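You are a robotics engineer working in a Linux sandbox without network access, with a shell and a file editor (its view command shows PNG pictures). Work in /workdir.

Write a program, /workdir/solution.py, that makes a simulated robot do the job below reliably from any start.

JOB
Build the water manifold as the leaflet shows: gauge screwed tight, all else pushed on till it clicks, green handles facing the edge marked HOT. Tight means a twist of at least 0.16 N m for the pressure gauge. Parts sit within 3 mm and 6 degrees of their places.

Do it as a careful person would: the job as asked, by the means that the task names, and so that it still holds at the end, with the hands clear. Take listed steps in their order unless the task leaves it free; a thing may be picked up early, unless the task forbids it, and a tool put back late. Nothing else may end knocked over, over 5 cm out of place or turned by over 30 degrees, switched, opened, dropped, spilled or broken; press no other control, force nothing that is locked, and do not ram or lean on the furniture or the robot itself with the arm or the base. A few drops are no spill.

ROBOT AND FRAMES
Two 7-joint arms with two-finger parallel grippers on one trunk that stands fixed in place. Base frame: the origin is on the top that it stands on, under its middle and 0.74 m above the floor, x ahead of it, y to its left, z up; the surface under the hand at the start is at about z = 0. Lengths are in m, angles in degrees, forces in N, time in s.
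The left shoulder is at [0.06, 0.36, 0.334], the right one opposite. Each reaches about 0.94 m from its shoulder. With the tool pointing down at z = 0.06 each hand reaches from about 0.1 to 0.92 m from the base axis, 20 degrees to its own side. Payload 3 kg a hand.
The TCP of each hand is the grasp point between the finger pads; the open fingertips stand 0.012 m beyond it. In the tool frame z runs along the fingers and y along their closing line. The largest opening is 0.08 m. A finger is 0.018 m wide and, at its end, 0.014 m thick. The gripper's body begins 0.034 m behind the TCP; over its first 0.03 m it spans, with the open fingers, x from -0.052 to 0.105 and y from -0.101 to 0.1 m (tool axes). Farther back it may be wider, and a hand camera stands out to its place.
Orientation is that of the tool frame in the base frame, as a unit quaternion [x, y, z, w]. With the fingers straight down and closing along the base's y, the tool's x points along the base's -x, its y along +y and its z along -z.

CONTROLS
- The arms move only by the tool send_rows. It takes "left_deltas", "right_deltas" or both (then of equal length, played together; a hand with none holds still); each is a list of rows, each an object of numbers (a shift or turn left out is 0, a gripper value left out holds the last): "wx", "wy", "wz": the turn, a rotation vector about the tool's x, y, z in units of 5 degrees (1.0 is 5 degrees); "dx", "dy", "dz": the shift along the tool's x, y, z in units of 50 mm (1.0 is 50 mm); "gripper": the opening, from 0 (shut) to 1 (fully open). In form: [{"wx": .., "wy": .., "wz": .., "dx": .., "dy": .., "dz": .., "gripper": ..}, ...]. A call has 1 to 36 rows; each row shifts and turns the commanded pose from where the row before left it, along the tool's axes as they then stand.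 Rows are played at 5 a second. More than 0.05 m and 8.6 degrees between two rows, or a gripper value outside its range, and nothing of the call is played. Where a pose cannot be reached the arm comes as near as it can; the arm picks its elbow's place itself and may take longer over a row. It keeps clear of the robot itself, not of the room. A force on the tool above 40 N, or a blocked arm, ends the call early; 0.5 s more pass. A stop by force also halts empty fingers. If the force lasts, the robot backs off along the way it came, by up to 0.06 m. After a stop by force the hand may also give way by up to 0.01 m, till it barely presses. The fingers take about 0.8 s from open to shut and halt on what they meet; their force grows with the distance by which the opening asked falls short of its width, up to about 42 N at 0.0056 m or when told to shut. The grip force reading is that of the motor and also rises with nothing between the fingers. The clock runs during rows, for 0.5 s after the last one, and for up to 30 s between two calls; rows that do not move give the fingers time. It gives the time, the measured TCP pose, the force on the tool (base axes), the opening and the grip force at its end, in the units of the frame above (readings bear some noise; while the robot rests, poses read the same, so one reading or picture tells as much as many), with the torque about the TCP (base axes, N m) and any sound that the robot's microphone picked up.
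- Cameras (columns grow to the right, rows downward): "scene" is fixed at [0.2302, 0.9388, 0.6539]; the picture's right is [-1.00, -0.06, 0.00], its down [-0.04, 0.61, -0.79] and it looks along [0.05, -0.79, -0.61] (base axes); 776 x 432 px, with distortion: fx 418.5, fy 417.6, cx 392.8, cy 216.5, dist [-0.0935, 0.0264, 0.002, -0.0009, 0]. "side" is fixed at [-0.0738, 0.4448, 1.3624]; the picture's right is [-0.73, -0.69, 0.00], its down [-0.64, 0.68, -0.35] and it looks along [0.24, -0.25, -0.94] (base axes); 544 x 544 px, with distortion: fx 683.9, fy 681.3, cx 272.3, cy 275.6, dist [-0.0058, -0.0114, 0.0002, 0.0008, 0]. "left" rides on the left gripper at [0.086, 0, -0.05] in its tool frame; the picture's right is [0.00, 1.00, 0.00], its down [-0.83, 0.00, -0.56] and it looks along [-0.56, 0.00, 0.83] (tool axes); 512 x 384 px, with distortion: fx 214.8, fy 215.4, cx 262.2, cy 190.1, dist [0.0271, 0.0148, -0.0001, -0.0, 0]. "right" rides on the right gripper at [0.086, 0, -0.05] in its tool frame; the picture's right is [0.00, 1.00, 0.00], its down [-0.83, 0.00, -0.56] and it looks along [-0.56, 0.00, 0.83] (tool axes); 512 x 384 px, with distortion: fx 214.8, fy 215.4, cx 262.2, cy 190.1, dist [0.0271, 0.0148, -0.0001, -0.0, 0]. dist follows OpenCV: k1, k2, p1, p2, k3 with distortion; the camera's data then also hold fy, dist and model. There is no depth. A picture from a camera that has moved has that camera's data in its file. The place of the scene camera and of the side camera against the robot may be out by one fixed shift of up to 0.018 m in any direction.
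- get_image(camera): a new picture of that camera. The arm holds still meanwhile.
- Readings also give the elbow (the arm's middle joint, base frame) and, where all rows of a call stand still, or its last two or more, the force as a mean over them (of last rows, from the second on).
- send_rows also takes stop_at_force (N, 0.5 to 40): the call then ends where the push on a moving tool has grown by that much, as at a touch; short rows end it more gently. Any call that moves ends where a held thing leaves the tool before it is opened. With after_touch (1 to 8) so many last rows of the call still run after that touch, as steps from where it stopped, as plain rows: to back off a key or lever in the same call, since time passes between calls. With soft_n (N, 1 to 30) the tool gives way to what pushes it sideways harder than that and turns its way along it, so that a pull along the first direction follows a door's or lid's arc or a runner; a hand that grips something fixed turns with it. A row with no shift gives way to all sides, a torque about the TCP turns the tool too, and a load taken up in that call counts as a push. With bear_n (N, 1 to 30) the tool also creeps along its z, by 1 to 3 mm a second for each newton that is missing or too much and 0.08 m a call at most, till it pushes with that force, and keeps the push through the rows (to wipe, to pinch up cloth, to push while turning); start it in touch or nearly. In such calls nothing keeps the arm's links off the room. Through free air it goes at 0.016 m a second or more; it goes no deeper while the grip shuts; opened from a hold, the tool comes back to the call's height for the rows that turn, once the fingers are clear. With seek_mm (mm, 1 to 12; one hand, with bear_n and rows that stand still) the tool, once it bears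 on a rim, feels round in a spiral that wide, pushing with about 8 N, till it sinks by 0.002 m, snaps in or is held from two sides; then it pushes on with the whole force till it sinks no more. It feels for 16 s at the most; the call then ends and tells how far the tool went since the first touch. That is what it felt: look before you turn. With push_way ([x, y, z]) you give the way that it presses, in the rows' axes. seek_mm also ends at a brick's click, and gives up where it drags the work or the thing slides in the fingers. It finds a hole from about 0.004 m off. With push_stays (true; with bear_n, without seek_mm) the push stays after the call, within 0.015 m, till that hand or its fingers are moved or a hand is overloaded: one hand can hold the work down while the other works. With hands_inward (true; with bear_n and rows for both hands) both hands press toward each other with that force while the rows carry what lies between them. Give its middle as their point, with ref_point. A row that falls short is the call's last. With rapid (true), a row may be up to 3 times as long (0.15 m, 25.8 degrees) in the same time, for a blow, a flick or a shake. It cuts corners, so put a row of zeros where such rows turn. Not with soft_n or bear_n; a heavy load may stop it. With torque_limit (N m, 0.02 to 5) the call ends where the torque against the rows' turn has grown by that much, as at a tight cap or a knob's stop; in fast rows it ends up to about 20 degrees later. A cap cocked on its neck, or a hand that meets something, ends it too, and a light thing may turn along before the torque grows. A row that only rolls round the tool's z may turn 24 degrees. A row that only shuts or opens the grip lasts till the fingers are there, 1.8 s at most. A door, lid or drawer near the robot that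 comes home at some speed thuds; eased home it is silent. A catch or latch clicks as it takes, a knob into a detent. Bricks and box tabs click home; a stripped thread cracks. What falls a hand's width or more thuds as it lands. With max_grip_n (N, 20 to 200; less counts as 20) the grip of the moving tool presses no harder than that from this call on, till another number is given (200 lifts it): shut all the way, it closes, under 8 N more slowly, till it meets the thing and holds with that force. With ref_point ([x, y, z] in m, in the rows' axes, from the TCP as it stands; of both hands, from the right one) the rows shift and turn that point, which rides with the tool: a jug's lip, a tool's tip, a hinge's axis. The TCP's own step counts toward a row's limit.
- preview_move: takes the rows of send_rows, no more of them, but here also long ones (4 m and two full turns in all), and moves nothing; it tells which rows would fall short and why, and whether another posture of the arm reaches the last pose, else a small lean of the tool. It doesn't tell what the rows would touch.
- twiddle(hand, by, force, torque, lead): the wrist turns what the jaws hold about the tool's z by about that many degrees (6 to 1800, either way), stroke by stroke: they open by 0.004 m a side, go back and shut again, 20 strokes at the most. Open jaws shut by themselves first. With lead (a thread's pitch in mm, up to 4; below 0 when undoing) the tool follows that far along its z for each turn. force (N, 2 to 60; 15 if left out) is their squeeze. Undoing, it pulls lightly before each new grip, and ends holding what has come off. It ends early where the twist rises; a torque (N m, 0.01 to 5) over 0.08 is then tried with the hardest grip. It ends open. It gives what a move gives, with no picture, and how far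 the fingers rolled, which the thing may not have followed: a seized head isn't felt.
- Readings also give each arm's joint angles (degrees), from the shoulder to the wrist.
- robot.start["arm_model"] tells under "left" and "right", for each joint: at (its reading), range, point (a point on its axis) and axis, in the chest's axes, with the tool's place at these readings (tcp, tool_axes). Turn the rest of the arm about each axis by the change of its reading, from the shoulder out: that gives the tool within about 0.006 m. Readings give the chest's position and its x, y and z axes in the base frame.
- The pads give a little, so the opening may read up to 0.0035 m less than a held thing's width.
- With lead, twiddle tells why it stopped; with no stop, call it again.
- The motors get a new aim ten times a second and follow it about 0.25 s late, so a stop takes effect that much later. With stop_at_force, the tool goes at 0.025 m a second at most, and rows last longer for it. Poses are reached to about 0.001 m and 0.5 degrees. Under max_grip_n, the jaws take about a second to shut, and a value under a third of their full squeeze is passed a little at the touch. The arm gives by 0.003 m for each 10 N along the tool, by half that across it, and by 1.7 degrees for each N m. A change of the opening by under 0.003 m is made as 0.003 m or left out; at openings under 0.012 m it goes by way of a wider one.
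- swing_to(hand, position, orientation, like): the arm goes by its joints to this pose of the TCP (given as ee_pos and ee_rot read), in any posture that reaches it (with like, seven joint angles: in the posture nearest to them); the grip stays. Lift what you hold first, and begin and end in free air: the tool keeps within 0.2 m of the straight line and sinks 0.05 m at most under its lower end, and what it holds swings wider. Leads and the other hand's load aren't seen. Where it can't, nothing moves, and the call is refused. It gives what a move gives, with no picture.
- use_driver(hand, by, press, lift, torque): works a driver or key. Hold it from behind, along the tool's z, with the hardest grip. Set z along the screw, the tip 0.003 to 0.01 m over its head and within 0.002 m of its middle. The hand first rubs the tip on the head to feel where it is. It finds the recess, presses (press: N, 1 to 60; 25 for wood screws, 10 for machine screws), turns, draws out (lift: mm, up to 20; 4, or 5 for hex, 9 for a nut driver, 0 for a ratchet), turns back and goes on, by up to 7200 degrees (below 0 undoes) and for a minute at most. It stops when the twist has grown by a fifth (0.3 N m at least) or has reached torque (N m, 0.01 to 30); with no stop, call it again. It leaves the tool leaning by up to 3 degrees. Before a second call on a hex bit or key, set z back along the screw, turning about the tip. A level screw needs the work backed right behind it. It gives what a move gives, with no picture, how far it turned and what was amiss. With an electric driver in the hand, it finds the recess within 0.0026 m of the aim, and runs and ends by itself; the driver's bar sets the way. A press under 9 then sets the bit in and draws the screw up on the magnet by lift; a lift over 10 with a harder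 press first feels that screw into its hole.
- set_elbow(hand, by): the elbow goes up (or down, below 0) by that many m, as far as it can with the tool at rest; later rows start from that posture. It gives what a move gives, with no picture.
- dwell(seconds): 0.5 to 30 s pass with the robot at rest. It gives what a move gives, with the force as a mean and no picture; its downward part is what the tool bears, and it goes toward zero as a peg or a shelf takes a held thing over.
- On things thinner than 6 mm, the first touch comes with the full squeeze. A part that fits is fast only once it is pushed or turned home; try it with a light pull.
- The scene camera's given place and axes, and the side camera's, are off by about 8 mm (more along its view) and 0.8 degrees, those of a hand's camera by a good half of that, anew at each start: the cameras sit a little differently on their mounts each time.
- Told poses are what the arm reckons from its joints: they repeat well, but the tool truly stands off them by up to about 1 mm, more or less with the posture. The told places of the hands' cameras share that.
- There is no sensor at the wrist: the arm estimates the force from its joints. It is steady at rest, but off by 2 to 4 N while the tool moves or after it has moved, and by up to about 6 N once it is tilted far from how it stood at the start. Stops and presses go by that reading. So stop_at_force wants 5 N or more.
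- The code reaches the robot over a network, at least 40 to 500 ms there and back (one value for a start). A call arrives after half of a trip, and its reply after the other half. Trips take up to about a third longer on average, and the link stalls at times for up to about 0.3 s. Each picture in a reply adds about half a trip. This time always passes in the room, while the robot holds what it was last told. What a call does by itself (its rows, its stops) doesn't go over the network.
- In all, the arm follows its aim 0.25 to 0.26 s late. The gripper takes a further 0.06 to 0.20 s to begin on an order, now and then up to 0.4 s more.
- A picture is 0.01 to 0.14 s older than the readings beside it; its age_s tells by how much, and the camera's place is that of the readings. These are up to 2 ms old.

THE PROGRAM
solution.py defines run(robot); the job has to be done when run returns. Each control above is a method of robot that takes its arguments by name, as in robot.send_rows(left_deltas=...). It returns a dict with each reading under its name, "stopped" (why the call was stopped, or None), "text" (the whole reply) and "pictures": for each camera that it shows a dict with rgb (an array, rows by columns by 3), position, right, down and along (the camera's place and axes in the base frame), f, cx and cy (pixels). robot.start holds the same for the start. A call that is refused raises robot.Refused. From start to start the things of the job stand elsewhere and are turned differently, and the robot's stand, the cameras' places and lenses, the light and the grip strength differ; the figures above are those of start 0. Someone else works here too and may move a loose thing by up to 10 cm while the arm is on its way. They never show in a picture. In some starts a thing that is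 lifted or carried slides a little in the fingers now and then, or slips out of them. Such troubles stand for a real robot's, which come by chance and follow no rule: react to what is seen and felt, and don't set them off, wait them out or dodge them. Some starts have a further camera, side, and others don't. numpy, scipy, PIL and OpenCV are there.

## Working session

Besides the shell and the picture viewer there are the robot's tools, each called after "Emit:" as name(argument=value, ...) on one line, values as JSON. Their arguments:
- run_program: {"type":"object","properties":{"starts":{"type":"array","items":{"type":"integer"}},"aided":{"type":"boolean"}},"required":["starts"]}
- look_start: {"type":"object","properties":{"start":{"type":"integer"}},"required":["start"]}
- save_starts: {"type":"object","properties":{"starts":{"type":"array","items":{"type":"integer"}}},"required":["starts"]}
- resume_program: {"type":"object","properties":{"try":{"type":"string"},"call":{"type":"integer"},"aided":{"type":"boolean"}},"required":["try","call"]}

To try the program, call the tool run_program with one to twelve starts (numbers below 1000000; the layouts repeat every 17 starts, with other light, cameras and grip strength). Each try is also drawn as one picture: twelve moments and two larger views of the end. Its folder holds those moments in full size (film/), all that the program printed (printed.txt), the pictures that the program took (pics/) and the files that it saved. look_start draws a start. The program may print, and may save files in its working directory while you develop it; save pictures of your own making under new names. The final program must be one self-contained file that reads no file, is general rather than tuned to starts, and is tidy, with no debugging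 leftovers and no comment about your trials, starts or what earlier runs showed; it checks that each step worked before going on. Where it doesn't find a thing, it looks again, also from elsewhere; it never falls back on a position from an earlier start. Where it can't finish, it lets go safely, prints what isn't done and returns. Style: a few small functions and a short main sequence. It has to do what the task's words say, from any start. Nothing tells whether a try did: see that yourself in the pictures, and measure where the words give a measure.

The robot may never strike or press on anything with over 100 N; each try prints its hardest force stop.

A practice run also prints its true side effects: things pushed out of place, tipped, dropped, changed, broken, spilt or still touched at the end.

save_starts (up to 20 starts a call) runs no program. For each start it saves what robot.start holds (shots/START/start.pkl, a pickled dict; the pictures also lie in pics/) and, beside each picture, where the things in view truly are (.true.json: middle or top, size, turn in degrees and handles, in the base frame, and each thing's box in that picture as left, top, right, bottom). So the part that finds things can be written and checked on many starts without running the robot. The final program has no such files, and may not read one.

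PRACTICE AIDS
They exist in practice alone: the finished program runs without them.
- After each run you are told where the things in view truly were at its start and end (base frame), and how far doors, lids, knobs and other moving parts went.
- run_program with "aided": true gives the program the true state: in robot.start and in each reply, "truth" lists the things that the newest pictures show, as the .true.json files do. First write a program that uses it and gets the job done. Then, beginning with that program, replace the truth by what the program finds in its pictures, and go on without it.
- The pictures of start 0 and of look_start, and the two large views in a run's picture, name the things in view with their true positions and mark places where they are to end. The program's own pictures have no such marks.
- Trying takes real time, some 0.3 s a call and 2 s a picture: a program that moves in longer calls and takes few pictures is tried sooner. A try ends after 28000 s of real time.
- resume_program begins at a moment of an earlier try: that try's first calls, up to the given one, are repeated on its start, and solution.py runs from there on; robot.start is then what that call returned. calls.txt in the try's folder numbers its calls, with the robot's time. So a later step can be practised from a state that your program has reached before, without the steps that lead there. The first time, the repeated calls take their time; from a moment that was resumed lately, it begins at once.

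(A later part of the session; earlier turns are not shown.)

```bash
cd /workdir && cat src/30_sight.py src/35_parts.py
```

```text
# ---------------------------------------------------------------- pictures

WHITE, DARK, COPPER, BRASS, GREEN, RED, BLUE, COLOURED = range(8)
FINGER_OUTLINE = [(.01, -.001, .013), (.01, .016, .013), (.011, -.001, -.01), (.011, .019, -.01),
                  (.013, .008, -.034), (.013, .032, -.034)]


def ramp(values, low, high):
    return np.clip((values - low) / (high - low), 0, 1)


def grey_of(rgb, white, widths):
    """The colour of the picture's grey parts, mostly the table, narrowed down from a first guess."""
    pixels = rgb[::4, ::4].reshape(-1, 3)
    for width in widths:
        tint = pixels / white
        off = np.ptp(tint, axis=1) / tint.mean(1)
        white = np.median(pixels[off <= max(width, np.quantile(off, 0.02))], 0)
    return white


def balanced(rgb, casts):
    """The picture scaled so that grey reads (1, 1, 1). Its colour cast is added to those of its camera so far."""
    rgb = rgb.astype(np.float32) + 1
    casts.append(unit(grey_of(rgb, np.ones(3), (0.45, 0.3, 0.2, 0.1, 0.1))))
    cast = np.median(casts, 0)
    return (rgb / cast / norm(grey_of(rgb, cast, [0.08]))).astype(np.float32)


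def colour_maps(rgb):
    """How well each pixel shows each of the colours, from 0 to 1."""
    hue, strength, light = cv2.split(cv2.cvtColor(cv2.GaussianBlur(rgb, (0, 0), 0.6), cv2.COLOR_RGB2HSV))

    def tone(middle, flat, zero, weak, strong):
        return ramp(np.abs((hue - middle + 180) % 360 - 180), zero, flat) * ramp(strength, weak, strong)

    plain = ramp(strength, 0.45, 0.2)
    return np.stack([plain * ramp(light, 1.05, 1.35), ramp(light, 1.0, 0.6) * ramp(strength, 0.6, 0.35),
                     tone(21, 4, 10, 0.35, 0.52), tone(40, 6, 12, 0.43, 0.53), tone(125, 35, 60, 0.1, 0.25),
                     tone(2, 8, 15, 0.3, 0.55), tone(222, 20, 35, 0.2, 0.45), 1 - plain], -1)


class Picture:
    """A picture of a hand camera, with the hand as it then stood."""

    def __init__(self, data, arm):
        self.arm, self.tool, self.opening = arm, arm.tool, arm.opening
        self.covers = Part(arm.load.kind, arm.tool @ arm.load.frame).solids() if arm.load else []
        self.told = pose(data["position"], np.transpose([data["right"], data["down"], data["along"]]))
        self.focal = np.array([data["f"], data.get("fy", data["f"])])
        self.middle = np.array([data["cx"], data["cy"]])
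        self.lens = np.array(data.get("dist", [0.0] * 5), float)
        self.rgb = balanced(data["rgb"], arm.casts)
        self.colours = colour_maps(self.rgb)
        self.shades = cv2.GaussianBlur(np.log(self.rgb + 0.15), (0, 0), 0.7)

    @property
    def camera(self):
        error = self.arm.mount_error
        return self.told @ pose(error[:3], Rot.from_rotvec(error[3:]).as_matrix())

    def of_load(self):
        """The same picture in the tool's frame, with the load as a thing to look at."""
        picture = copy.copy(self)
        picture.told, picture.tool, picture.covers = inverse(self.tool) @ self.told, np.eye(4), []
        return picture

    def without(self, solids):
        """The same picture with these solids covered up."""
        picture = copy.copy(self)
        picture.covers = self.covers + solids
        return picture

    def project(self, points):
        camera = self.camera
        local = (points - camera[:3, 3]) @ camera[:3, :3]
        flat = local[..., :2] / np.maximum(local[..., 2:], 1e-4)
        square = np.minimum(dot(flat, flat), 4)
        k1, k2, p1, p2, k3 = self.lens
        skew = 2 * flat * (flat @ [[p2], [p1]]) + square * [p2, p1]
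        return (flat * (1 + square * (k1 + square * (k2 + square * k3))) + skew) * self.focal + self.middle

    def rays(self, pixels):
        flat = cv2.undistortPoints(((pixels - self.middle) / self.focal)[:, None], np.eye(3), self.lens)[:, 0]
        return unit(np.c_[flat, np.ones(len(flat))] @ self.camera[:3, :3].T)

    def open_view(self):
        """1 for the pixels that neither the hand nor anything that is covered up hides, else 0."""
        mask = np.ones(self.rgb.shape[:2], np.float32)
        mask[:2] = mask[-2:] = mask[:, :2] = mask[:, -2:] = 0
        finger = np.array([(x * wide, self.opening / 2 + y, z) for x in (-1, 1) for wide, y, z in FINGER_OUTLINE])
        blocks = [placed(self.tool, finger[corners] * [1, side, 1]) for side in (-1, 1)
                  for corners in ([0, 1, 2, 3, 6, 7, 8, 9], [2, 3, 4, 5, 8, 9, 10, 11])]
        for block in blocks + [solid.corners() for solid in self.covers]:
            if (placed(inverse(self.told), block)[:, 2] < 0.01).any():
                continue
            pixels = np.clip(self.project(block), -2000, 2000)
            cv2.fillConvexPoly(mask, cv2.convexHull(pixels.astype(np.int32)), 0)
        mask[int(self.project(placed(self.tool, [0.02, 0, -0.03]))[1]):] = 0
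        return mask

    def shows(self, point, radius, slant):
        """Whether the point lies in open view, with this much round it, at most so many degrees off straight below."""
        return (angle_between(self.camera[:3, 3] - point, UP) < slant
                and self.sample(self.open_view(), grid(level(point), radius, radius / 2)).min() == 1)

    def sample(self, image, points):
        """The image's values where a grid of points (rows, columns, 3) falls."""
        pixels = self.project(points).astype(np.float32)
        return cv2.remap(image, pixels[..., 0], pixels[..., 1], cv2.INTER_LINEAR)


def grid(frame, half, spacing):
    """Points spread over the frame's x-y plane."""
    x, y = (np.arange(-round(h / spacing), round(h / spacing) + 1) * spacing for h in np.broadcast_to(half, 2))
    return frame[:3, 3] + x[:, None, None] * frame[:3, 0] + y[:, None] * frame[:3, 1]


def mean_view(pictures, image_of, points):
    """An image of each picture, laid on the grid of points and averaged over the pictures that see them."""
    seen = [p.sample(p.open_view(), points) for p in pictures]
    total = sum(p.sample(image_of(p), points) * s for p, s in zip(pictures, seen))
    return total / np.maximum(sum(seen, np.zeros(points.shape[:2], np.float32)), 1)


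def peak(values, points):
    return points[np.unravel_index(values.argmax(), values.shape)], values.max()


# ---------------------------------------------------------------- the board

# The board's frame lies under its middle; its -x points to the edge marked HOT. Ports count from 1.
BAR_X = {"hot": -0.048, "cold": 0.048}
PORT_TOP, CLAMP_Y = 0.079, 0.116
WORK_AREA = (np.array([0.36, 0.15, 0.0]), (0.34, 0.55))  # middle and half sides
TABLE_AREA = (np.array([0.36, 0.15, 0.0]), (0.45, 0.65))


def port(bar, number):
    return np.array([BAR_X[bar], 0.058 * (3.5 - number), PORT_TOP])


SPIGOTS = np.array([port(bar, n) for bar in BAR_X for n in range(1, 7) if (bar, n) != ("cold", 6)])


def find_board(pictures):
    """The board's rough frame: two copper bars, with red clamps on the hot one and blue on the cold one."""
    spacing = 0.003
    points = grid(level(WORK_AREA[0] + 0.048 * UP), WORK_AREA[1], spacing)
    marks = {COPPER: [(x, y, weight) for x, weight in ((-.048, 1), (.048, 1), (0, -1), (-.09, -.5), (.09, -.5))
                      for y in np.linspace(-.17, .17, 18)] + [(x, y, -2) for x in (-.048, .048) for y in (-.2, .2)],
             RED: [(BAR_X["hot"], y, 8) for y in (-CLAMP_Y, CLAMP_Y)],
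             BLUE: [(BAR_X["cold"], y, 8) for y in (-CLAMP_Y, CLAMP_Y)]}
    maps = {c: np.pad(ndimage.gaussian_filter(mean_view(pictures, lambda p: p.colours[..., c], points), 1), 80) for c in marks}
    found = []
    for yaw in range(-180, 180, 2):
        score = 0
        for colour, spots in marks.items():
            offsets = np.round(np.array(spots)[:, :2] @ turn(UP, yaw)[:2, :2].T / spacing).astype(int) + 80
            for (i, j), spot in zip(offsets, spots):
                score = score + spot[2] * maps[colour][i:i + points.shape[0], j:j + points.shape[1]]
        centre, best = peak(score, points)
        found.append((best, yaw, centre * FLAT))
    best, yaw, centre = max(found, key=lambda f: f[0])
    if best < 25:
        raise Trouble("the board is not in sight")
    return pose(centre, turn(UP, yaw))


def spigot_response(picture, points, spacing):
    """How well each point of a grid is the middle of a spigot's dark end."""
    radius, blur = 0.0064, max(0.0005, spacing)
    away = norm(grid(np.eye(4), radius + 3 * blur, spacing), axis=-1) - radius
    ring = away * np.exp(-0.5 * (away / blur) ** 2)
    ring = np.where(ring > 0, ring / ring[ring > 0].sum(), -ring / ring[ring < 0].sum())
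    return cv2.filter2D(picture.sample(picture.rgb @ np.float32([1, 0, -0.7]), points), -1, ring)


def spigots_seen(picture, board, slack):
    """(spigot, pixel) for each spigot in the picture, searched as one pattern first and then one by one."""
    spots = [(spigot, at) for spigot, at in zip(SPIGOTS, placed(board, SPIGOTS)) if picture.shows(at, 0.008, 55)]
    if not spots:
        return []
    offsets = grid(np.eye(4), slack + 0.009, 0.001)
    together = sum(ndimage.maximum_filter(spigot_response(picture, at + offsets, 0.001), 5) for _, at in spots)
    shift = peak(ndimage.gaussian_filter(together, 1)[9:-9, 9:-9], offsets[9:-9, 9:-9])[0]
    seen = []
    for spigot, at in spots:
        points = grid(level(at + shift), 0.013, 0.0002)
        middle, response = peak(spigot_response(picture, points, 0.0002)[42:-42, 42:-42], points[42:-42, 42:-42])
        if response > 0.1:
            seen.append((spigot, picture.project(middle)))
    return seen


def calibrate(arm, pictures, board, yaw_doubt=1.0):
    """Fits how the arm's camera sits on its mount, and the board's frame, to the spigots in the pictures."""
    def frame(values):
        arm.mount_error = values[:6]
        return board @ pose([*values[6:8], 0], turn(UP, np.degrees(values[8])))

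    def misses(values, sights, stray):
        trial = frame(values)
        pixels = np.concatenate([(p.project(placed(trial, spigots)) - seen).ravel() for p, spigots, seen in sights])
        return np.r_[stray * np.arctan(pixels / stray), values[:6] / 0.01, values[8] / yaw_doubt]

    values = np.r_[arm.mount_error, 0, 0, 0]
    for slack in (0.024, 0.012, 0.002):
        sights = [(p, spigots_seen(p, frame(values), slack)) for p in pictures]
        sights = [(p, *map(np.array, zip(*seen))) for p, seen in sights if len(seen) >= 3]
        if not sights:
            raise Trouble("the %s camera does not see the spigots" % arm.hand)
        fit = least_squares(misses, values, args=(sights, slack * 400), x_scale=1e-3)
        values = fit.x
    if len(fit.fun) < 40 or np.median(np.abs(fit.fun)) > 0.6:
        raise Trouble("the %s camera's pictures do not fit the board" % arm.hand)
    return frame(values)


# ---------------------------------------------------------------- the leaflet's stand

LEAFLET_WIDTH, LEAFLET_HEIGHT, LEAFLET_LEAN = 0.42, 0.31, 30


def crossings(a, b):
    """Points in space where the rays of like features in two pictures meet."""
    sift = cv2.SIFT_create(contrastThreshold=0.02)
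    (spots_a, marks_a), (spots_b, marks_b) = (
        sift.detectAndCompute(np.clip(p.rgb.mean(2) * 128, 0, 255).astype(np.uint8), p.open_view().astype(np.uint8))
        for p in (a, b))
    pairs = cv2.BFMatcher(crossCheck=True).match(marks_a, marks_b)
    rays_a = a.rays(np.array([spots_a[pair.queryIdx].pt for pair in pairs]))
    rays_b = b.rays(np.array([spots_b[pair.trainIdx].pt for pair in pairs]))
    across, baseline = np.cross(rays_a, rays_b), b.camera[:3, 3] - a.camera[:3, 3]
    points = a.camera[:3, 3] + rays_a * dot(np.cross(baseline, rays_b), across) / dot(across, across)
    return points[np.abs(unit(across) @ baseline) < 0.005]


def find_leaflet(row, pictures):
    """The leaning leaflet and the stand behind it, as a box: its plane from a row of pictures, its ends from all."""
    points = np.vstack([crossings(a, b) for a, b in zip(row, row[1:])])
    points = points[(points[:, 2] > 0) & (points[:, 2] < 0.28)]
    planes = []
    for yaw in np.arange(-90, 90, 0.25):
        axes = turn(UP, yaw) @ turn([0, 1, 0], LEAFLET_LEAN)
        alike = np.exp(-(np.subtract.outer(points @ axes[:, 0], points @ axes[:, 0]) / 0.003) ** 2)
        planes.append((alike.sum(1).max(), points[alike[alike.sum(1).argmax()] > 0.3], axes))
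    _, printed, axes = max(planes, key=lambda plane: plane[0])
    if len(printed) < 30:
        raise Trouble("the leaflet is not in sight")
    foot = np.median(printed @ axes, 0) @ axes.T
    foot -= axes[:, 2] * foot[2] / axes[2, 2]
    shifts, half = np.linspace(-0.4, 0.4, 401), round(LEAFLET_WIDTH / 0.004)
    sheet = mean_view(pictures, lambda p: p.shades[..., 1], grid(pose(foot + 0.06 * axes[:, 2], axes[:, [2, 1, 0]]), (0.07, 0.4), 0.002))
    lower_edge = ramp(np.abs(ndimage.gaussian_filter(sheet, 1, order=(2, 0))[:18]).max(0), 0.01, 0.03)
    sides = ramp(np.median(np.abs(ndimage.gaussian_filter(sheet, 1.5, order=(0, 1))[12:]), 0), 0, 0.02)
    covered = (np.abs(np.subtract.outer(shifts, (printed - foot) @ axes[:, 1])) < LEAFLET_WIDTH / 2).mean(1)
    fits = ndimage.uniform_filter1d(lower_edge, 2 * half) + covered + 0.1 * np.roll(sides, half) * np.roll(sides, -half)
    foot += axes[:, 1] * shifts[fits.argmax()]
    return Box(foot + axes @ [0.06, 0, LEAFLET_HEIGHT / 2], axes, (0.064, LEAFLET_WIDTH / 2 + 0.008, LEAFLET_HEIGHT / 2))


# ---------------------------------------------------------------- the parts

@dataclass(eq=False)
class Kind:
    """A kind of part. Its frame lies at its foot, with z along it and x toward the handle, if it has one."""
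    name: str
    outline: list  # from the foot's middle to the top's: (radius, height, colour of the surface that ends there)
    body: tuple  # where it is widest and is held: (radius, from height, to height, colour)
    grip_at: float
    other_grips: tuple = ()  # heights at which it may also be taken where it lies
    tilts: tuple = (0, 90, 180)  # in which it can rest
    stands_at: float = 0.0  # the height of its foot in its rack
    handle: Box = None

    def __post_init__(self):
        self.radius, self.length = max(r for r, _, _ in self.outline), self.outline[-1][1]
        self.rims, self.flanks = [], []
        ends = [np.array([r, 0.0, z]) for r, z, _ in [(0, 0, None)] + self.outline]
        faces = [(b - a, np.cross([0, 1, 0], unit(b - a)), colour)
                 for a, b, (_, _, colour) in zip(ends, ends[1:], self.outline)]
        for k, (way, normal, colour) in enumerate(faces):
            if colour is None:
                continue
            for end, inward, j in ((ends[k], way, k - 1), (ends[k + 1], -way, k + 1)):
                if end[0]:
                    beyond = faces[j][1] * (faces[j][2] == colour)
                    for spin in np.linspace(0, 360, 8 + int(end[0] / 0.0012), endpoint=False):
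                        self.rims.append(np.r_[(np.array([end, [0, 1, 0], inward, normal, beyond]) @ turn(UP, spin).T).ravel(), colour])
            count = int((ends[k + 1] - ends[k])[2] / 0.005)
            self.flanks += [(*(ends[k] + t * (ends[k + 1] - ends[k]))[::2], colour) for t in (np.arange(count) + 0.5) / count]
        radius, low, high, _ = self.body
        self.core = np.array([(0, 0, z, min(z, self.length - z, next(r for r, top, _ in self.outline if top >= z)))
                              for z in np.linspace(0.005, self.length - 0.005, 8)])
        self.balls = list(self.core) + [(*(radius - 0.005) * turn(UP, spin)[:2, 0], z, 0.005)
                                        for z in (low + 0.005, high - 0.005) for spin in range(0, 360, 45)]
        if self.handle:
            self.balls += [(*(self.handle.centre + z * UP), 0.006) for z in (-0.01, 0, 0.01)]
            for normal, beyond in ((a, b) for a in SIX_WAYS for b in SIX_WAYS if a @ b == 0):
                along = np.cross(normal, beyond)
                for t in np.linspace(-0.7, 0.7, 6) if along[2] else [0]:
                    point = self.handle.centre + (normal + beyond + t * along) * self.handle.half
                    self.rims.append(np.r_[point, along, -2 * beyond * self.handle.half, normal, beyond, GREEN])
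        self.rims, self.flanks, self.balls = map(np.array, (self.rims, self.flanks, self.balls))

    def at_rest(self, tilt, yaw, height):
        """Its frame where it rests at a tilt, with the point at this height of its axis over the origin."""
        axes = turn(UP, yaw) @ turn([0, 1, 0], tilt)
        lowest = min(z * axes[2, 2] - r * np.sin(np.radians(tilt)) for r, z, _ in self.outline)
        return pose(-height * axes[:, 2] * FLAT - lowest * UP, axes)

    def edges(self, eyes):
        """For each eye (n, 3) in the part's frame, its edges: points, steps across their faces, colours, which are seen."""
        rims = np.broadcast_to(self.rims, (len(eyes),) + self.rims.shape)
        point, along, inward, normal, beyond = (rims[..., k:k + 3] for k in range(0, 15, 3))
        sight = unit(eyes[:, None] - point)
        seen = (dot(normal, sight) > 0.1) & (dot(beyond, sight) <= 0)
        across = np.cross(along, sight)
        across *= dot(across, inward) / (dot(across, across) + 1e-9)

        radius, height, colour = np.tile(self.flanks, (2, 1)).T[..., None]
        side = np.repeat([1, -1], len(self.flanks))[:, None]
        away = norm(eyes[:, None, :2], axis=-1, keepdims=True) + 1e-9
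        toward, ratio = eyes[:, None] * FLAT / away, np.minimum(radius / away, 1)
        out = ratio * toward + side * np.sqrt(1 - ratio ** 2) * np.cross(UP, toward)
        point = np.concatenate([point, radius * out + height * UP], 1)
        seen = np.concatenate([seen, ratio < 0.5], 1)[..., 0] & ~self.hides(point, eyes[:, None] - point)
        return point, np.concatenate([across, -2 * radius * out], 1), np.r_[self.rims[:, 15], colour[:, 0]].astype(int), seen

    def hides(self, points, ways):
        radius, low, high, _ = self.body
        limits = np.sort((np.array([low + 0.001, high - 0.001]) - points[..., 2:]) / (ways[..., 2:] + 1e-9), -1)
        first, last = np.maximum(limits[..., :1], 0), limits[..., 1:]
        nearest = np.clip(-dot(points[..., :2], ways[..., :2]) / dot(ways[..., :2], ways[..., :2]), first, last)
        return (first < last)[..., 0] & (norm((points + nearest * ways)[..., :2], axis=-1) < radius - 0.0015)


COLLAR = [(.008, 0, None), (.012, 0, DARK), (.013, .0035, DARK)]
GAUGE = Kind("gauge", [(.006, 0, BRASS), (.006, .0265, BRASS), (.025, .0265, DARK), (.025, .0464, DARK),
                       (.023, .0464, None), (0, .0464, WHITE)], (.025, .0265, .0464, WHITE), 0.038,
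             tilts=(0, 54, 90, 180), stands_at=0.008)
STOP = Kind("end stop", COLLAR + [(.013, .026, BRASS), (.0095, .03, BRASS), (0, .03, BRASS)], (.013, 0, .026, BRASS), 0.02,
            other_grips=(0.015,))
VALVE = Kind("valve", COLLAR + [(.013, .0565, BRASS), (.012, .06, WHITE), (.008, .06, WHITE), (0, .06, COLOURED)],
             (.013, 0, .06, BRASS), 0.048, other_grips=(0.058, 0.0625, 0.005, 0.03),
             handle=Box(np.array([.022, 0, .031]), np.eye(3), np.array([.0025, .004, .015])))
ARRESTOR = Kind("arrestor", COLLAR + [(.013, .02, BRASS), (.011, .02, BRASS), (.011, .096, COPPER),
                                      (.006, .106, COPPER), (0, .106, COPPER)], (.011, 0, .096, COPPER), 0.087,
                other_grips=(0.07, 0.05, 0.012), tilts=(0, 91))
BLUE_STUB, RED_STUB = (
    Kind(name, [(.0064, 0, DARK), (.008, 0, colour), (.008, .1, colour), (.0064, .1, colour), (0, .1, DARK)],
         (.008, 0, .1, colour), 0.085, other_grips=(0.015, 0.068, 0.032, 0.05), tilts=(0, 90))
    for name, colour in (("blue stub", BLUE), ("red stub", RED)))
KINDS = (GAUGE, VALVE, ARRESTOR, BLUE_STUB, RED_STUB, STOP)


@dataclass(eq=False)
class Part:
    kind: Kind
    frame: np.ndarray

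    @property
    def foot(self):
        return self.frame[:3, 3]

    @property
    def middle(self):
        return placed(self.frame, np.mean(self.kind.body[1:3]) * UP)

    @property
    def tilt(self):
        return angle_between(self.frame[:3, 2], UP)

    @property
    def on_end(self):
        return abs(self.frame[2, 2]) > 0.999

    @property
    def aslant(self):
        """Of a load: whether it lies other than flat between the pads."""
        return abs(self.frame[1, 2]) > 0.1

    def in_hand(self, tool):
        """The part with its frame in the tool's. A stub's ends are alike, and the far one counts as its foot."""
        frame = inverse(tool) @ self.frame
        if self.kind in (BLUE_STUB, RED_STUB) and norm(frame[:3, 3]) < 0.4 * self.kind.length:
            frame = frame @ pose(self.kind.length * UP, turn([1, 0, 0], 180))
        return Part(self.kind, frame)

    def solids(self):
        (radius, low, _, _), handle, axes = self.kind.body, self.kind.handle, self.frame[:3, :3]
        solids = [Rod(placed(self.frame, low * UP), axes[:, 2], radius, self.kind.length - low)]
        solids += [Rod(self.foot, axes[:, 2], self.kind.outline[0][0], low)] if low else []
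        return solids + ([Box(placed(self.frame, handle.centre), axes, handle.half)] if handle else [])

    def balls(self):
        return carried(self.kind.balls, self.frame[None])[0]


def likeness(kind, frames, pictures, blur=0.0, lenient=0.0):
    """How well the pictures show the kind's edges at each of the frames (n, 4, 4), from 0 to 1."""
    total, weight = np.zeros(len(frames)), np.zeros(len(frames))
    for picture in pictures:
        view = picture.open_view()
        middles = frames[:, :3, 3] + frames[:, :3, 2] * kind.length * 0.7
        inside = np.flatnonzero(picture.sample(view, middles[None])[0] > 0.5)
        if not len(inside):
            continue
        axes, feet = frames[inside, :3, :3], frames[inside, None, :3, 3]
        eyes = ((picture.camera[:3, 3] - feet) @ axes)[:, 0]
        point, inward, colour, seen = kind.edges(eyes)
        pixel = norm(eyes[:, None] - point, axis=-1, keepdims=True) / picture.focal[0]
        width = norm(inward, axis=-1, keepdims=True) + 1e-9
        edge, step = (picture.project((point + s * inward / width * pixel) @ axes.swapaxes(1, 2) + feet) for s in (0, 1))
        near = np.maximum(1.3, blur / pixel)
        deep = np.maximum(near, np.minimum(3, width / pixel / 2))

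        def across(image, reach):
            return [cv2.remap(image, (edge + s * reach * (step - edge)).astype(np.float32), None, cv2.INTER_LINEAR) for s in (1, -1)]

        seen &= np.minimum(*across(view, deep)) > 0.5
        contrast = norm(np.subtract(*across(picture.shades, near)), axis=-1)
        member, member_out = (values[:, np.arange(len(colour)), colour] for values in across(picture.colours, deep))
        fits = (lenient + (1 - lenient) * member * (1 - 0.85 * member_out)) * contrast / (contrast + 0.25)
        counts = seen * (ramp(width / pixel, -1, 3) / pixel)[..., 0]
        total[inside] += (fits * counts).sum(1)
        weight[inside] += counts.sum(1) + 0.03 * (1 / pixel[..., 0]).sum(1)
    return total / np.maximum(weight, 1e-9)


def refine(kind, frame, pictures, pivot, spread, rounds=7):
    """The frame that fits best near the given one, and its likeness.

    It may shift (m) along and turn (degrees) about the axes of the pivot frame, by about the six values of spread.
    """
    rng = np.random.default_rng(0)
    middle, width = np.zeros(6), np.array(spread, float)
    count = 40 * np.count_nonzero(spread)
    for blur in np.geomspace(max(spread[:3]) / 2, 0.0003, rounds):
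        trials = middle + width * rng.normal(size=(count, 6))
        trials[0] = middle
        best = trials[np.argsort(-likeness(kind, varied(frame, pivot, trials), pictures, blur))[:count // 8]]
        middle, width = best.mean(0), 0.35 * width + 0.7 * best.std(0)
    found = varied(frame, pivot, middle[None])
    return found[0], likeness(kind, found, pictures)[0]


def varied(frame, pivot, changes):
    moves = np.tile(np.eye(4), (len(changes), 1, 1))
    moves[:, :3, 3], moves[:, :3, :3] = changes[:, :3], Rot.from_rotvec(changes[:, 3:], degrees=True).as_matrix()
    return pivot @ moves @ inverse(pivot) @ frame


def likely_frames(kind, tilt, pictures, points, where=True):
    """Frames of the kind resting at a tilt on each point of a grid that has its colour."""
    height = kind.length * (0.3 if tilt else 0.8)
    colour = int(min(kind.flanks, key=lambda flank: abs(flank[1] - height))[2]) if tilt else kind.body[3]
    rests = np.array([kind.at_rest(tilt, yaw, height) for yaw in (range(0, 360, 20) if tilt % 180 else [0])])
    shown = mean_view(pictures, lambda p: cv2.dilate(p.colours[..., colour], np.ones((5, 5))),
                      points + placed(rests[0], height * UP))
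    spots = points[where & (shown > 0.4)]
    frames = np.tile(rests, (len(spots), 1, 1))
    frames[:, :3, 3] += np.repeat(spots, len(rests), 0)
    return frames


def turned_to_handle(kind, frame, pictures):
    """The frame, spun about its z till its x points to the middle of the green handle."""
    if not kind.handle:
        return frame
    spins = np.arange(-180, 180, 2)
    frames = varied(frame, frame, np.outer(spins, [0, 0, 0, 0, 0, 1]))
    spots = kind.handle.centre + np.outer(np.linspace(-0.014, 0.014, 8), UP)
    green = np.zeros(len(spins))
    for picture in pictures:
        eyes = ((picture.camera[:3, 3] - frame[:3, 3]) @ frames[:, :3, :3])[:, None]
        shown = picture.sample(picture.colours[..., GREEN], spots @ frames[:, :3, :3].swapaxes(1, 2) + frame[:3, 3])
        green += ((shown - 0.1) * ~kind.hides(spots, eyes - spots)).mean(1) / (eyes ** 2).sum((1, 2))
    best = spins[ndimage.gaussian_filter1d(green, 3, mode="wrap").argmax()]
    away = (spins - best + 180) % 360 - 180
    weights = np.maximum(green - 0.3 * green.max(), 0) * (np.abs(away) < 25) + 1e-9
    return frame @ level(np.zeros(3), best + np.average(away, weights=weights))


def fitted_to(kind, frame, pictures):
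    """The part that fits best near a rough frame, and its likeness. One that stands on end stays on end."""
    on_end = Part(kind, frame).on_end
    spread = np.array([.002, .002, 0, 0, 0, 0] if on_end else [.002, .002, .003, 7, 7, 0])
    for scale in (1,) if on_end else (1, 0.5):
        frame = turned_to_handle(kind, frame, pictures)
        frame, score = refine(kind, frame, pictures, pose(Part(kind, frame).middle, frame[:3, :3]), scale * spread, 5)
    return Part(kind, turned_to_handle(kind, frame, pictures)), score


def parts_seen(kind, frames, pictures, count):
    """(part, likeness) for the frames that look most like the kind and differ from each other, best first."""
    scores = np.concatenate([[]] + [likeness(kind, frames[k:k + 500], pictures, 0.002) for k in range(0, len(frames), 500)])
    found = []
    while len(found) < count and scores.max(initial=0) > 0.1:
        frame = frames[scores.argmax()]
        found.append(fitted_to(kind, frame, pictures))
        scores[(norm(frames[:, :3, 3] - frame[:3, 3], axis=1) < 1.6 * kind.radius) & (frames[:, :3, 2] @ frame[:3, 2] > 0.85)] = 0
    return sorted(found, key=lambda pair: -pair[1])


def shift_of(load, picture):
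    """A load's new frame if it has slid down or swung between the fingers by more than can be misjudged, else None."""
    down = picture.tool[:3, :3].T @ -UP
    changes = [(np.outer(np.arange(-0.004, 0.028, 0.0005), [*down, 0, 0, 0]), 0.003, 1.0)]
    if load.kind is ARRESTOR and load.tilt < 168:
        changes.append((np.outer(np.arange(-24, 24, 0.5), [0, 0, 0, 0, 1, 0]), 3, 0.97))
    found = []
    for steps, least, weight in changes:
        frames = varied(load.frame, np.eye(4), steps)
        fits = ndimage.gaussian_filter1d(likeness(load.kind, frames, [picture.of_load()], 0.001, 0.4), 1)
        best = steps[fits.argmax()]
        note("shift", load.kind.name, best[:3] @ down * 1e3, best[4], fits.max(), fits[norm(steps, axis=1).argmin()])
        found.append((weight * fits.max(), frames[fits.argmax()] if best[:3] @ down + abs(best[4]) > least else None))
    return max(found, key=lambda pair: pair[0])[1]
```

```bash
cd /workdir && cat src/40_arm.py src/50_bench.py
```

```text
# ---------------------------------------------------------------- moving an arm

PARKED = {"left": np.array([0.0, -35, -50, 135, -30, 70, -35]), "right": np.array([0.0, -25, 0, 130, 0, 75, 0])}
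OPEN = 0.08
GENTLE = 12  # N: moves near things end at this force
SIGHT_LINE = unit(np.array([-0.4, 0.0, 0.92]))  # in tool axes: the middle of what the fingers leave free to see
PAST_LOAD = unit(SIGHT_LINE + [[0, 0.35, 0], [0, -0.35, 0]])
LOW_AIR = Box(np.zeros(3), np.eye(3), (3, 3, 0.05))  # not travelled through, as things get moved about in it


class Arm:
    def __init__(self, robot, hand, bench):
        self.robot, self.hand, self.bench = robot, hand, bench
        self.mount_error, self.casts = np.zeros(6), []  # of its camera
        self.board = None  # the board's frame, as this arm measures it
        self.load = None  # the part in the fingers, with its frame in the tool's
        self.refused = np.zeros((0, 7))  # postures that it could not get to
        self.read(robot.start)
        self.lens_at = placed(inverse(self.tool), robot.start["pictures"][hand]["position"])

    @property
    def other(self):
        return self.bench.arms[HANDS[self.hand == "right"]]

    def read(self, reply):
        self.reply = reply
        self.tool = pose(reply[self.hand + "_ee_pos"], Rot.from_quat(reply[self.hand + "_ee_rot"]).as_matrix())
        self.aim = self.tool  # the commanded frame, from which rows count
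        self.joints = np.array(reply[self.hand + "_joint angles"], float)
        self.opening = reply[self.hand + "_width"]
        self.force = np.array(reply[self.hand + "_force"], float)
        if self.load and (self.opening < 0.006 or "left the tool" in str(reply["stopped"])):
            part, self.load = Part(self.load.kind, self.tool @ self.load.frame), None
            self.bench.slipped(part)
            raise Trouble("the %s slipped out of the %s hand" % (part.kind.name, self.hand))
        return reply

    def tool_balls(self):
        """The hand and its load, the latter also where it would be after a slide."""
        balls = hand_balls(self.opening)
        return np.vstack([balls, self.load.balls(), self.load.balls() + [0, 0, 0.015, 0]]) if self.load else balls

    def clearances(self, joints, tool_balls, solids, other_joints):
        """For each posture, the arm's room to each solid and beyond each thing that the robot itself keeps it from."""
        balls = arm_balls(self.hand, joints, tool_balls)
        far = balls[:, 20:len(LINK_BALLS) + len(PALM_BALLS) + 2 * len(FINGER_BALLS)]
        other = arm_balls(self.other.hand, other_joints, hand_balls(OPEN))[0, 1:]
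        from_refused = np.abs(joints[:, None] - self.refused).max(2).min(1, initial=360)
        return np.transpose([solid.gap(balls[:, 10:]) for solid in solids] + [
            ball_gap(far, FEET) - FOOT_ROOM, ball_gap(far, balls[:, :11]) - SELF_ROOM,
            ball_gap(balls[:, 5:], other) - ARM_ROOM, 0.002 * (from_refused - 10), 0.01 * joint_margin(joints)])

    def posture_for(self, frames, tool_balls, solids, room=0.002, near=None):
        """The best posture at the first tool frame from which the arm can follow all of them, and its cost."""
        track = np.stack([postures(self.hand, f[:3, 3], f[:3, :3]) for f in frames], 1)
        margin = joint_margin(track).min(1)
        usable = (margin > 3) & (np.abs(np.diff(track, axis=1)).max((1, 2), initial=0) < 25)
        track, margin = track[usable], margin[usable]
        first = track[:, 0]
        cost = 0.15 * np.maximum(15 - margin, 0) + np.abs(first) @ [.004, 0, .008, 0, .008, 0, .004]
        cost += 0.02 * np.maximum(15 - first[:, 5], 0)
        if near is not None:
            cost += 0.003 * np.abs(first - near).sum(1)
        for k in np.argsort(cost)[:24:3]:
            if self.clearances(track[k], tool_balls, solids, PARKED[self.other.hand]).min() > room:
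                return first[k], cost[k]
        return None, np.inf

    def raised(self, joints, height):
        """The nearest posture with the tool straight above where it is in this one."""
        frame = link_frames(self.hand, joints)[0, 7]
        choice = postures(self.hand, frame[:3, 3] * FLAT + height * UP, frame[:3, :3])
        away = np.where(joint_margin(choice) > 3, np.abs(choice - joints).sum(1), np.inf)
        return choice[away.argmin()] if away.min() < np.inf and height > frame[2, 3] else joints

    def route(self, goal):
        """Postures that lead to the goal by straight, free joint moves, as low and direct as may be."""
        solids, balls = self.bench.solids() + [LOW_AIR], self.tool_balls()
        ends = np.array([self.joints, goal])
        at_ends = self.clearances(ends, balls, solids, self.other.joints)
        at_ends = np.minimum(at_ends, np.clip(at_ends.min(1, keepdims=True), 0.008, 0.02))

        def free(a, b):
            steps = np.linspace(a, b, int(np.abs(b - a).max() / 2) + 2)
            away = np.abs(steps[:, None] - ends).max(2, keepdims=True)
            need = np.minimum(0.02, (at_ends - 0.002 + 0.001 * np.maximum(away - 2, 0)).min(1))
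            return all((self.clearances(steps[k::4], balls, solids, self.other.joints) >= need[k::4]).all()
                       for k in range(min(4, len(steps))))

        top = link_frames(self.hand, ends)[:, 7, 2, 3].max()
        for path in itertools.chain([list(ends)], ([ends[0], *(self.raised(end, top + extra) for end in ends), ends[1]]
                                             for extra in (0, 0.03, 0.06, 0.1, 0.15))):
            if all(map(free, path, path[1:])):
                return shortened(path, free)
        return shortened(tree_path(ends, free, np.random.default_rng(int(self.reply["time_s"] * 10))), free)

    def swing(self, joints, halvings=2):
        """One straight joint move, made in halves where the robot refuses it. False if it refuses those too."""
        frame = link_frames(self.hand, joints)[0, 7]
        try:
            self.read(self.robot.swing_to(hand=self.hand, position=frame[:3, 3].tolist(), like=joints.tolist(),
                                          orientation=Rot.from_matrix(frame[:3, :3]).as_quat().tolist()))
        except self.robot.Refused:
            note("REF", self.hand, self.joints.round().tolist(), joints.round().tolist())
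            if not halvings:
                self.refused = np.vstack([self.refused, joints])
            return halvings and self.swing((self.joints + joints) / 2, halvings - 1) and self.swing(joints, halvings - 1)
        note_off(self, joints)
        if self.reply["stopped"]:
            raise Trouble("the %s arm was stopped on its way" % self.hand)
        self.aim = frame
        return True

    def travel(self, goal):
        """Goes to a posture, with the other arm out of the way; a load is carried in short, slow moves."""
        if np.abs(goal - self.joints).max() < 0.5:
            return
        if np.abs(self.other.joints - PARKED[self.other.hand]).max() > 10 and goal is not PARKED[self.hand]:
            self.other.travel(PARKED[self.other.hand])
        for _ in range(4):
            path, stops = self.route(goal), []
            for a, b in zip(path, path[1:]):
                way = norm(np.diff(link_frames(self.hand, np.linspace(a, b, 9))[:, 7, :3, 3], axis=0), axis=1).sum()
                count = max(np.abs(b - a).max() / 70, way / 0.08 if self.load else 0)
                stops += list(np.linspace(a, b, int(count) + 2)[1:])
            if not path:
                break
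            if all(map(self.swing, stops)):
                return
        self.refused = np.vstack([self.refused, goal])
        raise NoWay("there is no way for the %s arm" % self.hand)

    def send(self, rows, **options):
        return self.read(self.robot.send_rows(**{self.hand + "_deltas": rows}, **options))

    def line(self, frame, step=0.03, **options):
        """Leads the tool straight to the frame, in rows of at most this length."""
        axes, way = self.aim[:3, :3], frame[:3, 3] - self.aim[:3, 3]
        spin = Rot.from_matrix(axes.T @ frame[:3, :3]).as_rotvec(degrees=True)
        count = int(min(30, np.ceil(max(norm(way) / step, norm(spin) / 7, 1))))
        rows = []
        for _ in range(count):
            values = np.r_[axes.T @ way / count / 0.05, spin / count / 5]
            rows.append(dict(zip(("dx", "dy", "dz", "wx", "wy", "wz"), values.tolist())))
            axes = axes @ Rot.from_rotvec(spin / count, degrees=True).as_matrix()
        if not self.send(rows, **options)["stopped"]:
            self.aim = frame
        return self.reply

    def ease_to(self, frame):
        if self.line(frame, stop_at_force=GENTLE)["stopped"] or norm(self.tool[:3, 3] - frame[:3, 3]) > 0.004:
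            self.bench.tried.append(frame)
            raise Trouble("the %s hand met something" % self.hand)

    def rise(self, height):
        self.line(shifted(self.aim, height * UP), stop_at_force=2 * GENTLE)

    def set_opening(self, opening):
        aim = self.aim
        self.send([{"gripper": float(np.clip(opening / OPEN, 0, 1))}])
        self.aim = aim

    def look(self):
        return Picture(self.robot.get_image(camera=self.hand)["pictures"][self.hand], self)

    def viewpoint(self, point, distance, attitudes):
        """A posture for a picture of the point: in the first attitude (yaw, lean) that is easy, else the least hard."""
        options = [(7, None)]
        sights = PAST_LOAD if self.load else [SIGHT_LINE]
        for farther, (yaw, lean), sight in itertools.product((0, 0.07, 0.14), attitudes, sights):
            axes = attitude(yaw * MIRROR[self.hand], lean)
            frame = pose(point - axes @ (self.lens_at + (distance + farther) * sight), axes)
            joints, cost = self.posture_for([frame], self.tool_balls(), self.bench.solids() + [LOW_AIR], room=0.015)
            if cost < 2.6:
                return joints
            options.append((cost + 10 * farther, joints))
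        return min(options, key=lambda option: option[0])[1]

    def look_at(self, point, distance, attitudes):
        """A list of one picture of the point, or of none if the arm cannot get there."""
        joints = self.viewpoint(point, distance, attitudes)
        if joints is not None:
            with suppress(NoWay):
                self.travel(joints)
                return [self.look()]
        return []


def tree_path(ends, free, rng):
    """A free path between two postures, found by growing a tree from each toward the other. Empty if none is."""
    trees = [[ends[0]]], [[ends[1]]]
    for attempt in range(2000):
        side = attempt % 2
        aim = ends[0] + rng.uniform(-0.2, 1.2) * (ends[1] - ends[0]) + rng.normal(0, rng.uniform(10, 50), 7)
        aim = np.clip(aim, JOINT_RANGE[:, 0] + 4, JOINT_RANGE[:, 1] - 4)
        branch = min(trees[side], key=lambda b: norm(b[-1] - aim))
        node = branch[-1] + (aim - branch[-1]) * min(1, 45 / norm(aim - branch[-1]))
        if free(branch[-1], node):
            trees[side].append(branch + [node])
            facing = min(trees[1 - side], key=lambda b: norm(b[-1] - node))
            if free(node, facing[-1]):
                note("TREE", attempt)
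                return (branch + [node] + facing[::-1])[::1 - 2 * side]
    return []


def shortened(path, free):
    short, k = path[:1], 0
    while k < len(path) - 1:
        k = next(j for j in range(len(path) - 1, k, -1) if j == k + 1 or free(path[k], path[j]))
        short.append(path[k])
    return short


# ---------------------------------------------------------------- the bench

@dataclass(eq=False)
class Place:
    """Where a part belongs: on which port, at what height its foot meets it, and how much deeper it is home."""
    kind: Kind
    bar: str
    number: int
    mouth: float = PORT_TOP
    depth: float = 0.019
    part: Part = None  # what has been put on
    fast: bool = False  # it has clicked, or is tight
    tries: int = 0
    done: bool = False

    def __str__(self):
        return "%s on %s port %d" % (self.kind.name, self.bar, self.number)

    def frame(self, board):
        return board @ level(port(self.bar, self.number) * FLAT + (self.mouth - self.depth) * UP, 180)


def leaflet_steps():
    valves = {"cold": (2, 3, 4), "hot": (2, 4, 5)}
    return [[Place(GAUGE, "cold", 6, depth=0.01)],
            [Place(STOP, "cold", 5), Place(STOP, "hot", 3), Place(STOP, "hot", 6)],
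            *([Place(VALVE, bar, n) for n in valves[bar]] for bar in ("cold", "hot")),
            [Place(ARRESTOR, "cold", 1), Place(ARRESTOR, "hot", 1)],
            *([Place(kind, bar, n, mouth=0.12) for n in valves[bar]]
              for kind, bar in ((BLUE_STUB, "cold"), (RED_STUB, "hot")))]


FROM_ABOVE = [(0, 30), (0, 15), (30, 30), (-30, 30), (90, 30), (0, 0), (-90, 30), (180, 15)]
FROM_THREE_SIDES = [[(yaw + more, lean) for lean in (0, 15, -20, 35) for more in (0, 30, -30, 60, -60)] for yaw in (0, 110, -110)]
LEANS_IN_HOLE = np.array([(0, 0, 0, x, y, 0) for x in range(-18, 19, 3) for y in range(-18, 19, 3)])
SURE, LIKELY, ABSENT = 0.29, 0.2, 0.12  # likenesses
UNSEEN = (Box(np.array([0.62, 0.15, 0.0]), np.eye(3), (0.32, 0.45, 0.27)),  # kept clear of till the table is surveyed
          Box(np.array([0.4, 0.15, 0.0]), np.eye(3), (0.27, 0.5, 0.11)))


class Bench:
    """What is known of the things on the table."""

    def __init__(self, robot):
        self.arms = {hand: Arm(robot, hand, self) for hand in HANDS}
        self.steps = leaflet_steps()
        self.places = [place for places in self.steps for place in places]
        self.fixtures, self.racks, self.holes, self.loose = [], [], [], []
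        self.unseen = list(UNSEEN)
        self.tried = []  # tool frames that have not led to the goal
        self.lost_at = None  # where a part was last known to be
        self.searched = False  # whether all that is missing has been searched for
        self.asides = itertools.cycle(np.array([(0, 0, 0), (0.03, 0.04, 0), (-0.03, -0.04, 0)]))  # to vary the views

    @property
    def board(self):
        return self.arms["right"].board

    @property
    def parts(self):
        return self.loose + [place.part for place in self.places if place.part]

    def things(self, but=None):
        """The solids that stand on the table, racks aside."""
        return TRUNK + PEDESTALS + self.fixtures + [solid for part in self.parts if part is not but for solid in part.solids()]

    def solids(self, but=None):
        return [TABLE] + WORKSPACE_SIDES + self.unseen + self.racks + self.things(but)

    def missing(self, kind):
        known = self.parts + [arm.load for arm in self.arms.values() if arm.load]
        return sum(place.kind is kind for place in self.places) - sum(part.kind is kind for part in known)

    def in_the_open(self, points, but=None):
        """Which points of the table, near the board, leave a hand room to work."""
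        x, y, _ = np.moveaxis(placed(inverse(self.board), points), -1, 0)
        return ((np.abs(x - 0.015) < 0.185) & (np.abs(y) < 0.42) & (room_over(points, PEDESTALS) > 0.16)
                & (room_over(points, TRUNK) > 0.1) & (room_over(points, self.racks + self.things(but), (0.01, 0.1, 0.2)) > 0.045))

    def survey(self):
        """Finds the leaflet and the board from high above, then the cameras' mounts and the parts from closer by."""
        right, aside, self.unseen, self.loose = self.arms["right"], next(self.asides), list(UNSEEN), []
        high = [p for y in (-0.05, 0.1, 0.25) for p in right.look_at([0.36, y, 0] + aside, 0.41, [(0, 15), (0, 25)])]
        board = calibrate(right, high, find_board(high))
        self.unseen[0] = find_leaflet(high, high)
        pictures = []
        for arm in self.arms.values():
            near = placed(board, [0, 0, PORT_TOP]) - [0, 0.05 * MIRROR[arm.hand], 0] + aside / 2
            views = [p for distance, attitudes in (
                (0.2, [(0, 30), (0, 15)]), (0.17, [(90, 30), (90, 15), (60, 15)]), (0.2, [(170, 15), (150, 0)]),
                (0.17, [(-60, 15), (-60, 0), (-40, 15)])) for p in arm.look_at(near, distance, attitudes)]
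            arm.board = board = calibrate(arm, views + high, board) if arm is right else calibrate(arm, views, board, 0.002)
            pictures += views + self.look_round(arm)
        self.fixtures = board_solids(self.board) + [find_leaflet(high, high + pictures)]
        for kind in KINDS:
            frames = likely_frames(kind, 0, pictures, grid(level(WORK_AREA[0] + kind.stands_at * UP), WORK_AREA[1], 0.003))
            found = parts_seen(kind, self.possible(kind, frames), pictures, 9)
            self.loose += [part for part, score in found[:self.missing(kind)] if score > SURE]
        self.holes = [Part(part.kind, part.frame) for part in self.loose if part.kind not in (VALVE, STOP)]
        self.racks = [Box(hole.foot * FLAT, self.board[:3, :3], (0.028, 0.028, 0.02)) for hole in self.holes]
        self.unseen = []
        for part in self.loose:
            if part.kind.handle and not any(picture.shows(part.middle, 0.02, 30) for picture in pictures):
                pictures += self.views_of(part.middle, 0.2, [FROM_ABOVE])
                part.frame = fitted_to(part.kind, part.frame, pictures)[0].frame

    def look_round(self, arm):
        """Pictures of the table round the board's end on the arm's side."""
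        side = -MIRROR[arm.hand] * np.sign(arm.board[1, 1])
        aims = placed(arm.board, [(0.085, 0.28 * side, 0.05), (-0.115, 0.28 * side, 0.05), (-0.015, 0.37 * side, 0.05)])
        return [p for aim in aims for p in arm.look_at(aim, 0.23, FROM_ABOVE)]

    def views_of(self, point, distance, sides):
        """Pictures of a point from each side that can be reached, by the arm that is at work or else the nearer."""
        views = []
        for arm in sorted(self.arms.values(), key=lambda a: norm(a.tool[:3, 3] - point) + norm(FOOT[a.hand] - point) / 2):
            if len(views) < min(2, len(sides)) and not arm.other.load:
                views += [p for side in sides for p in arm.look_at(point, distance, side)]
        return views

    def possible(self, kind, frames):
        """Those of the frames at which a part would not stick in something else."""
        return frames[room_gap(carried(kind.core, frames), self.things()) > -0.009]

    def find(self, kind, pictures, middle, half):
        """(part, likeness) of what looks like the kind in an area, however it rests on the table or on other things."""
        board, *bars, leaflet = self.fixtures
        known = bars + [Box(leaflet.centre + 0.04 * leaflet.axes[:, 2], leaflet.axes, leaflet.half)]
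        parts = [solid for part in self.parts for solid in part.solids()]
        unknown = [p.without(known + parts) for p in pictures]
        points = grid(level(middle * FLAT), half, 0.003)
        seen_twice = sum(p.sample(p.open_view(), points + 0.03 * UP) * (norm(points - p.camera[:3, 3], axis=-1) < 0.42)
                         for p in pictures) > min(len(pictures), 2) - 0.5
        frames = [likely_frames(kind, tilt, unknown, points, seen_twice) for tilt in kind.tilts]
        frames += [varied(hole.frame, level(hole.foot + 0.012 * UP), LEANS_IN_HOLE) for hole in self.holes
                   if hole.kind is kind and (np.abs(hole.foot - middle)[:2] < half).all()]
        for height, tilt in itertools.product((0.005, 0.019, 0.04, 0.06), {*kind.tilts, 30, 47, 65, 80, 100, 115}):
            raised = likely_frames(kind, tilt, unknown, points + height * UP, seen_twice)
            frames.append(raised[np.abs(room_gap(carried(kind.core, raised), self.racks + [board] + bars + parts)) < 0.004])
        frames = self.possible(kind, np.vstack([some[::len(some) // 4000 + 1] for some in frames]))
        note("frames", kind.name, len(frames))
        return [(part, score) for part, score in parts_seen(kind, frames, pictures, 6)
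                if len(self.possible(kind, part.frame[None]))]

    def slipped(self, part):
        """Notes where a part left the fingers. Right over a free place of its kind, it may have landed on the port."""
        self.miss(part)
        for place in self.places:
            frame = place.frame(self.board)
            if place.kind is part.kind and not place.part and norm((frame[:3, 3] - part.foot) * FLAT) < 0.006:
                place.part = Part(part.kind, frame)

    def forget(self, part):
        self.loose = [other for other in self.loose if other is not part]
        for place in self.places:
            if place.part is part:
                place.part = None

    def miss(self, part):
        self.forget(part)
        self.lost_at, self.searched = part.middle * FLAT, False

    def lose(self, part):
        self.miss(part)
        raise Trouble("the %s is not where it was" % part.kind.name)

    def gone(self, part, pictures):
        """Whether the pictures show the part's place without the part."""
        top, others = placed(part.frame, 0.9 * part.kind.length * UP), self.things(but=part)
        clear = [p for p in pictures if p.shows(top, 0.02, 45) and p.shows(part.middle, 0.02, 45)
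                 and room_over(np.linspace(part.middle, p.camera[:3, 3], 30), others, [0]).min() > 0.005]
        return bool(clear) and likeness(part.kind, part.frame[None], clear, 0.0015)[0] < ABSENT

    def overviews(self):
        """Sets of pictures of one stretch of the table after another, first of where something was lost."""
        aside = next(self.asides)
        if self.lost_at is not None:
            yield self.views_of(self.lost_at + aside / 3, 0.24, FROM_THREE_SIDES)
        for arm in sorted(self.arms.values(), key=lambda a: norm(a.tool[:3, 3] - self.board[:3, 3])):
            yield self.look_round(arm)
        for x, y in ((0, -.1), (0, .1), (-.2, 0), (.25, -.35), (0, -.55), (-.25, -.35), (.25, .35), (0, .5), (-.25, .38), (.4, 0)):
            yield self.views_of(placed(self.board, [x, y, 0]) + aside, 0.3, FROM_THREE_SIDES)

    def search(self):
        """Finds every part that is missing, taking a close look at each thing that may be one."""
        for pictures in self.overviews():
            self.loose = [part for part in self.loose if not self.gone(part, pictures)]
            for kind in KINDS:
                while self.missing(kind) and self.confirm(self.find(kind, pictures, *TABLE_AREA)):
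                    pass
            if not any(map(self.missing, KINDS)):
                return
        self.searched = True
        raise Trouble("one %s is nowhere to be seen" % next(filter(self.missing, KINDS)).name)

    def confirm(self, candidates):
        """Looks closely at the likeliest candidates in turn, and notes the first part that is really there."""
        seen = []
        for rough, score in candidates:
            note("rough", rough.kind.name, score, rough.middle, rough.tilt)
            if score < LIKELY or len(seen) == 2 or any(norm(rough.middle - spot) < 0.04 for spot in seen):
                continue
            seen.append(rough.middle)
            views = self.views_of(rough.middle, 0.15, FROM_THREE_SIDES)
            found = self.find(rough.kind, views, rough.middle, 0.05) if len(views) > 1 else [(rough, score)]
            note_found(found)
            if found and found[0][1] > SURE - 0.04 * (rough.kind is GAUGE):
                self.loose.append(found[0][0])
                return True
        return False


def board_solids(board):
    solids = [Box(board[:3, 3], board[:3, :3], (0.11, 0.2, 0.018))]
    for bar, x in BAR_X.items():
        solids.append(Box(placed(board, [x, 0, 0.037]), board[:3, :3], (0.016, 0.18, 0.02)))
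        solids += [Rod(placed(board, port(bar, n) * FLAT), UP, 0.0095, PORT_TOP) for n in range(1, 7)]
    return solids
```

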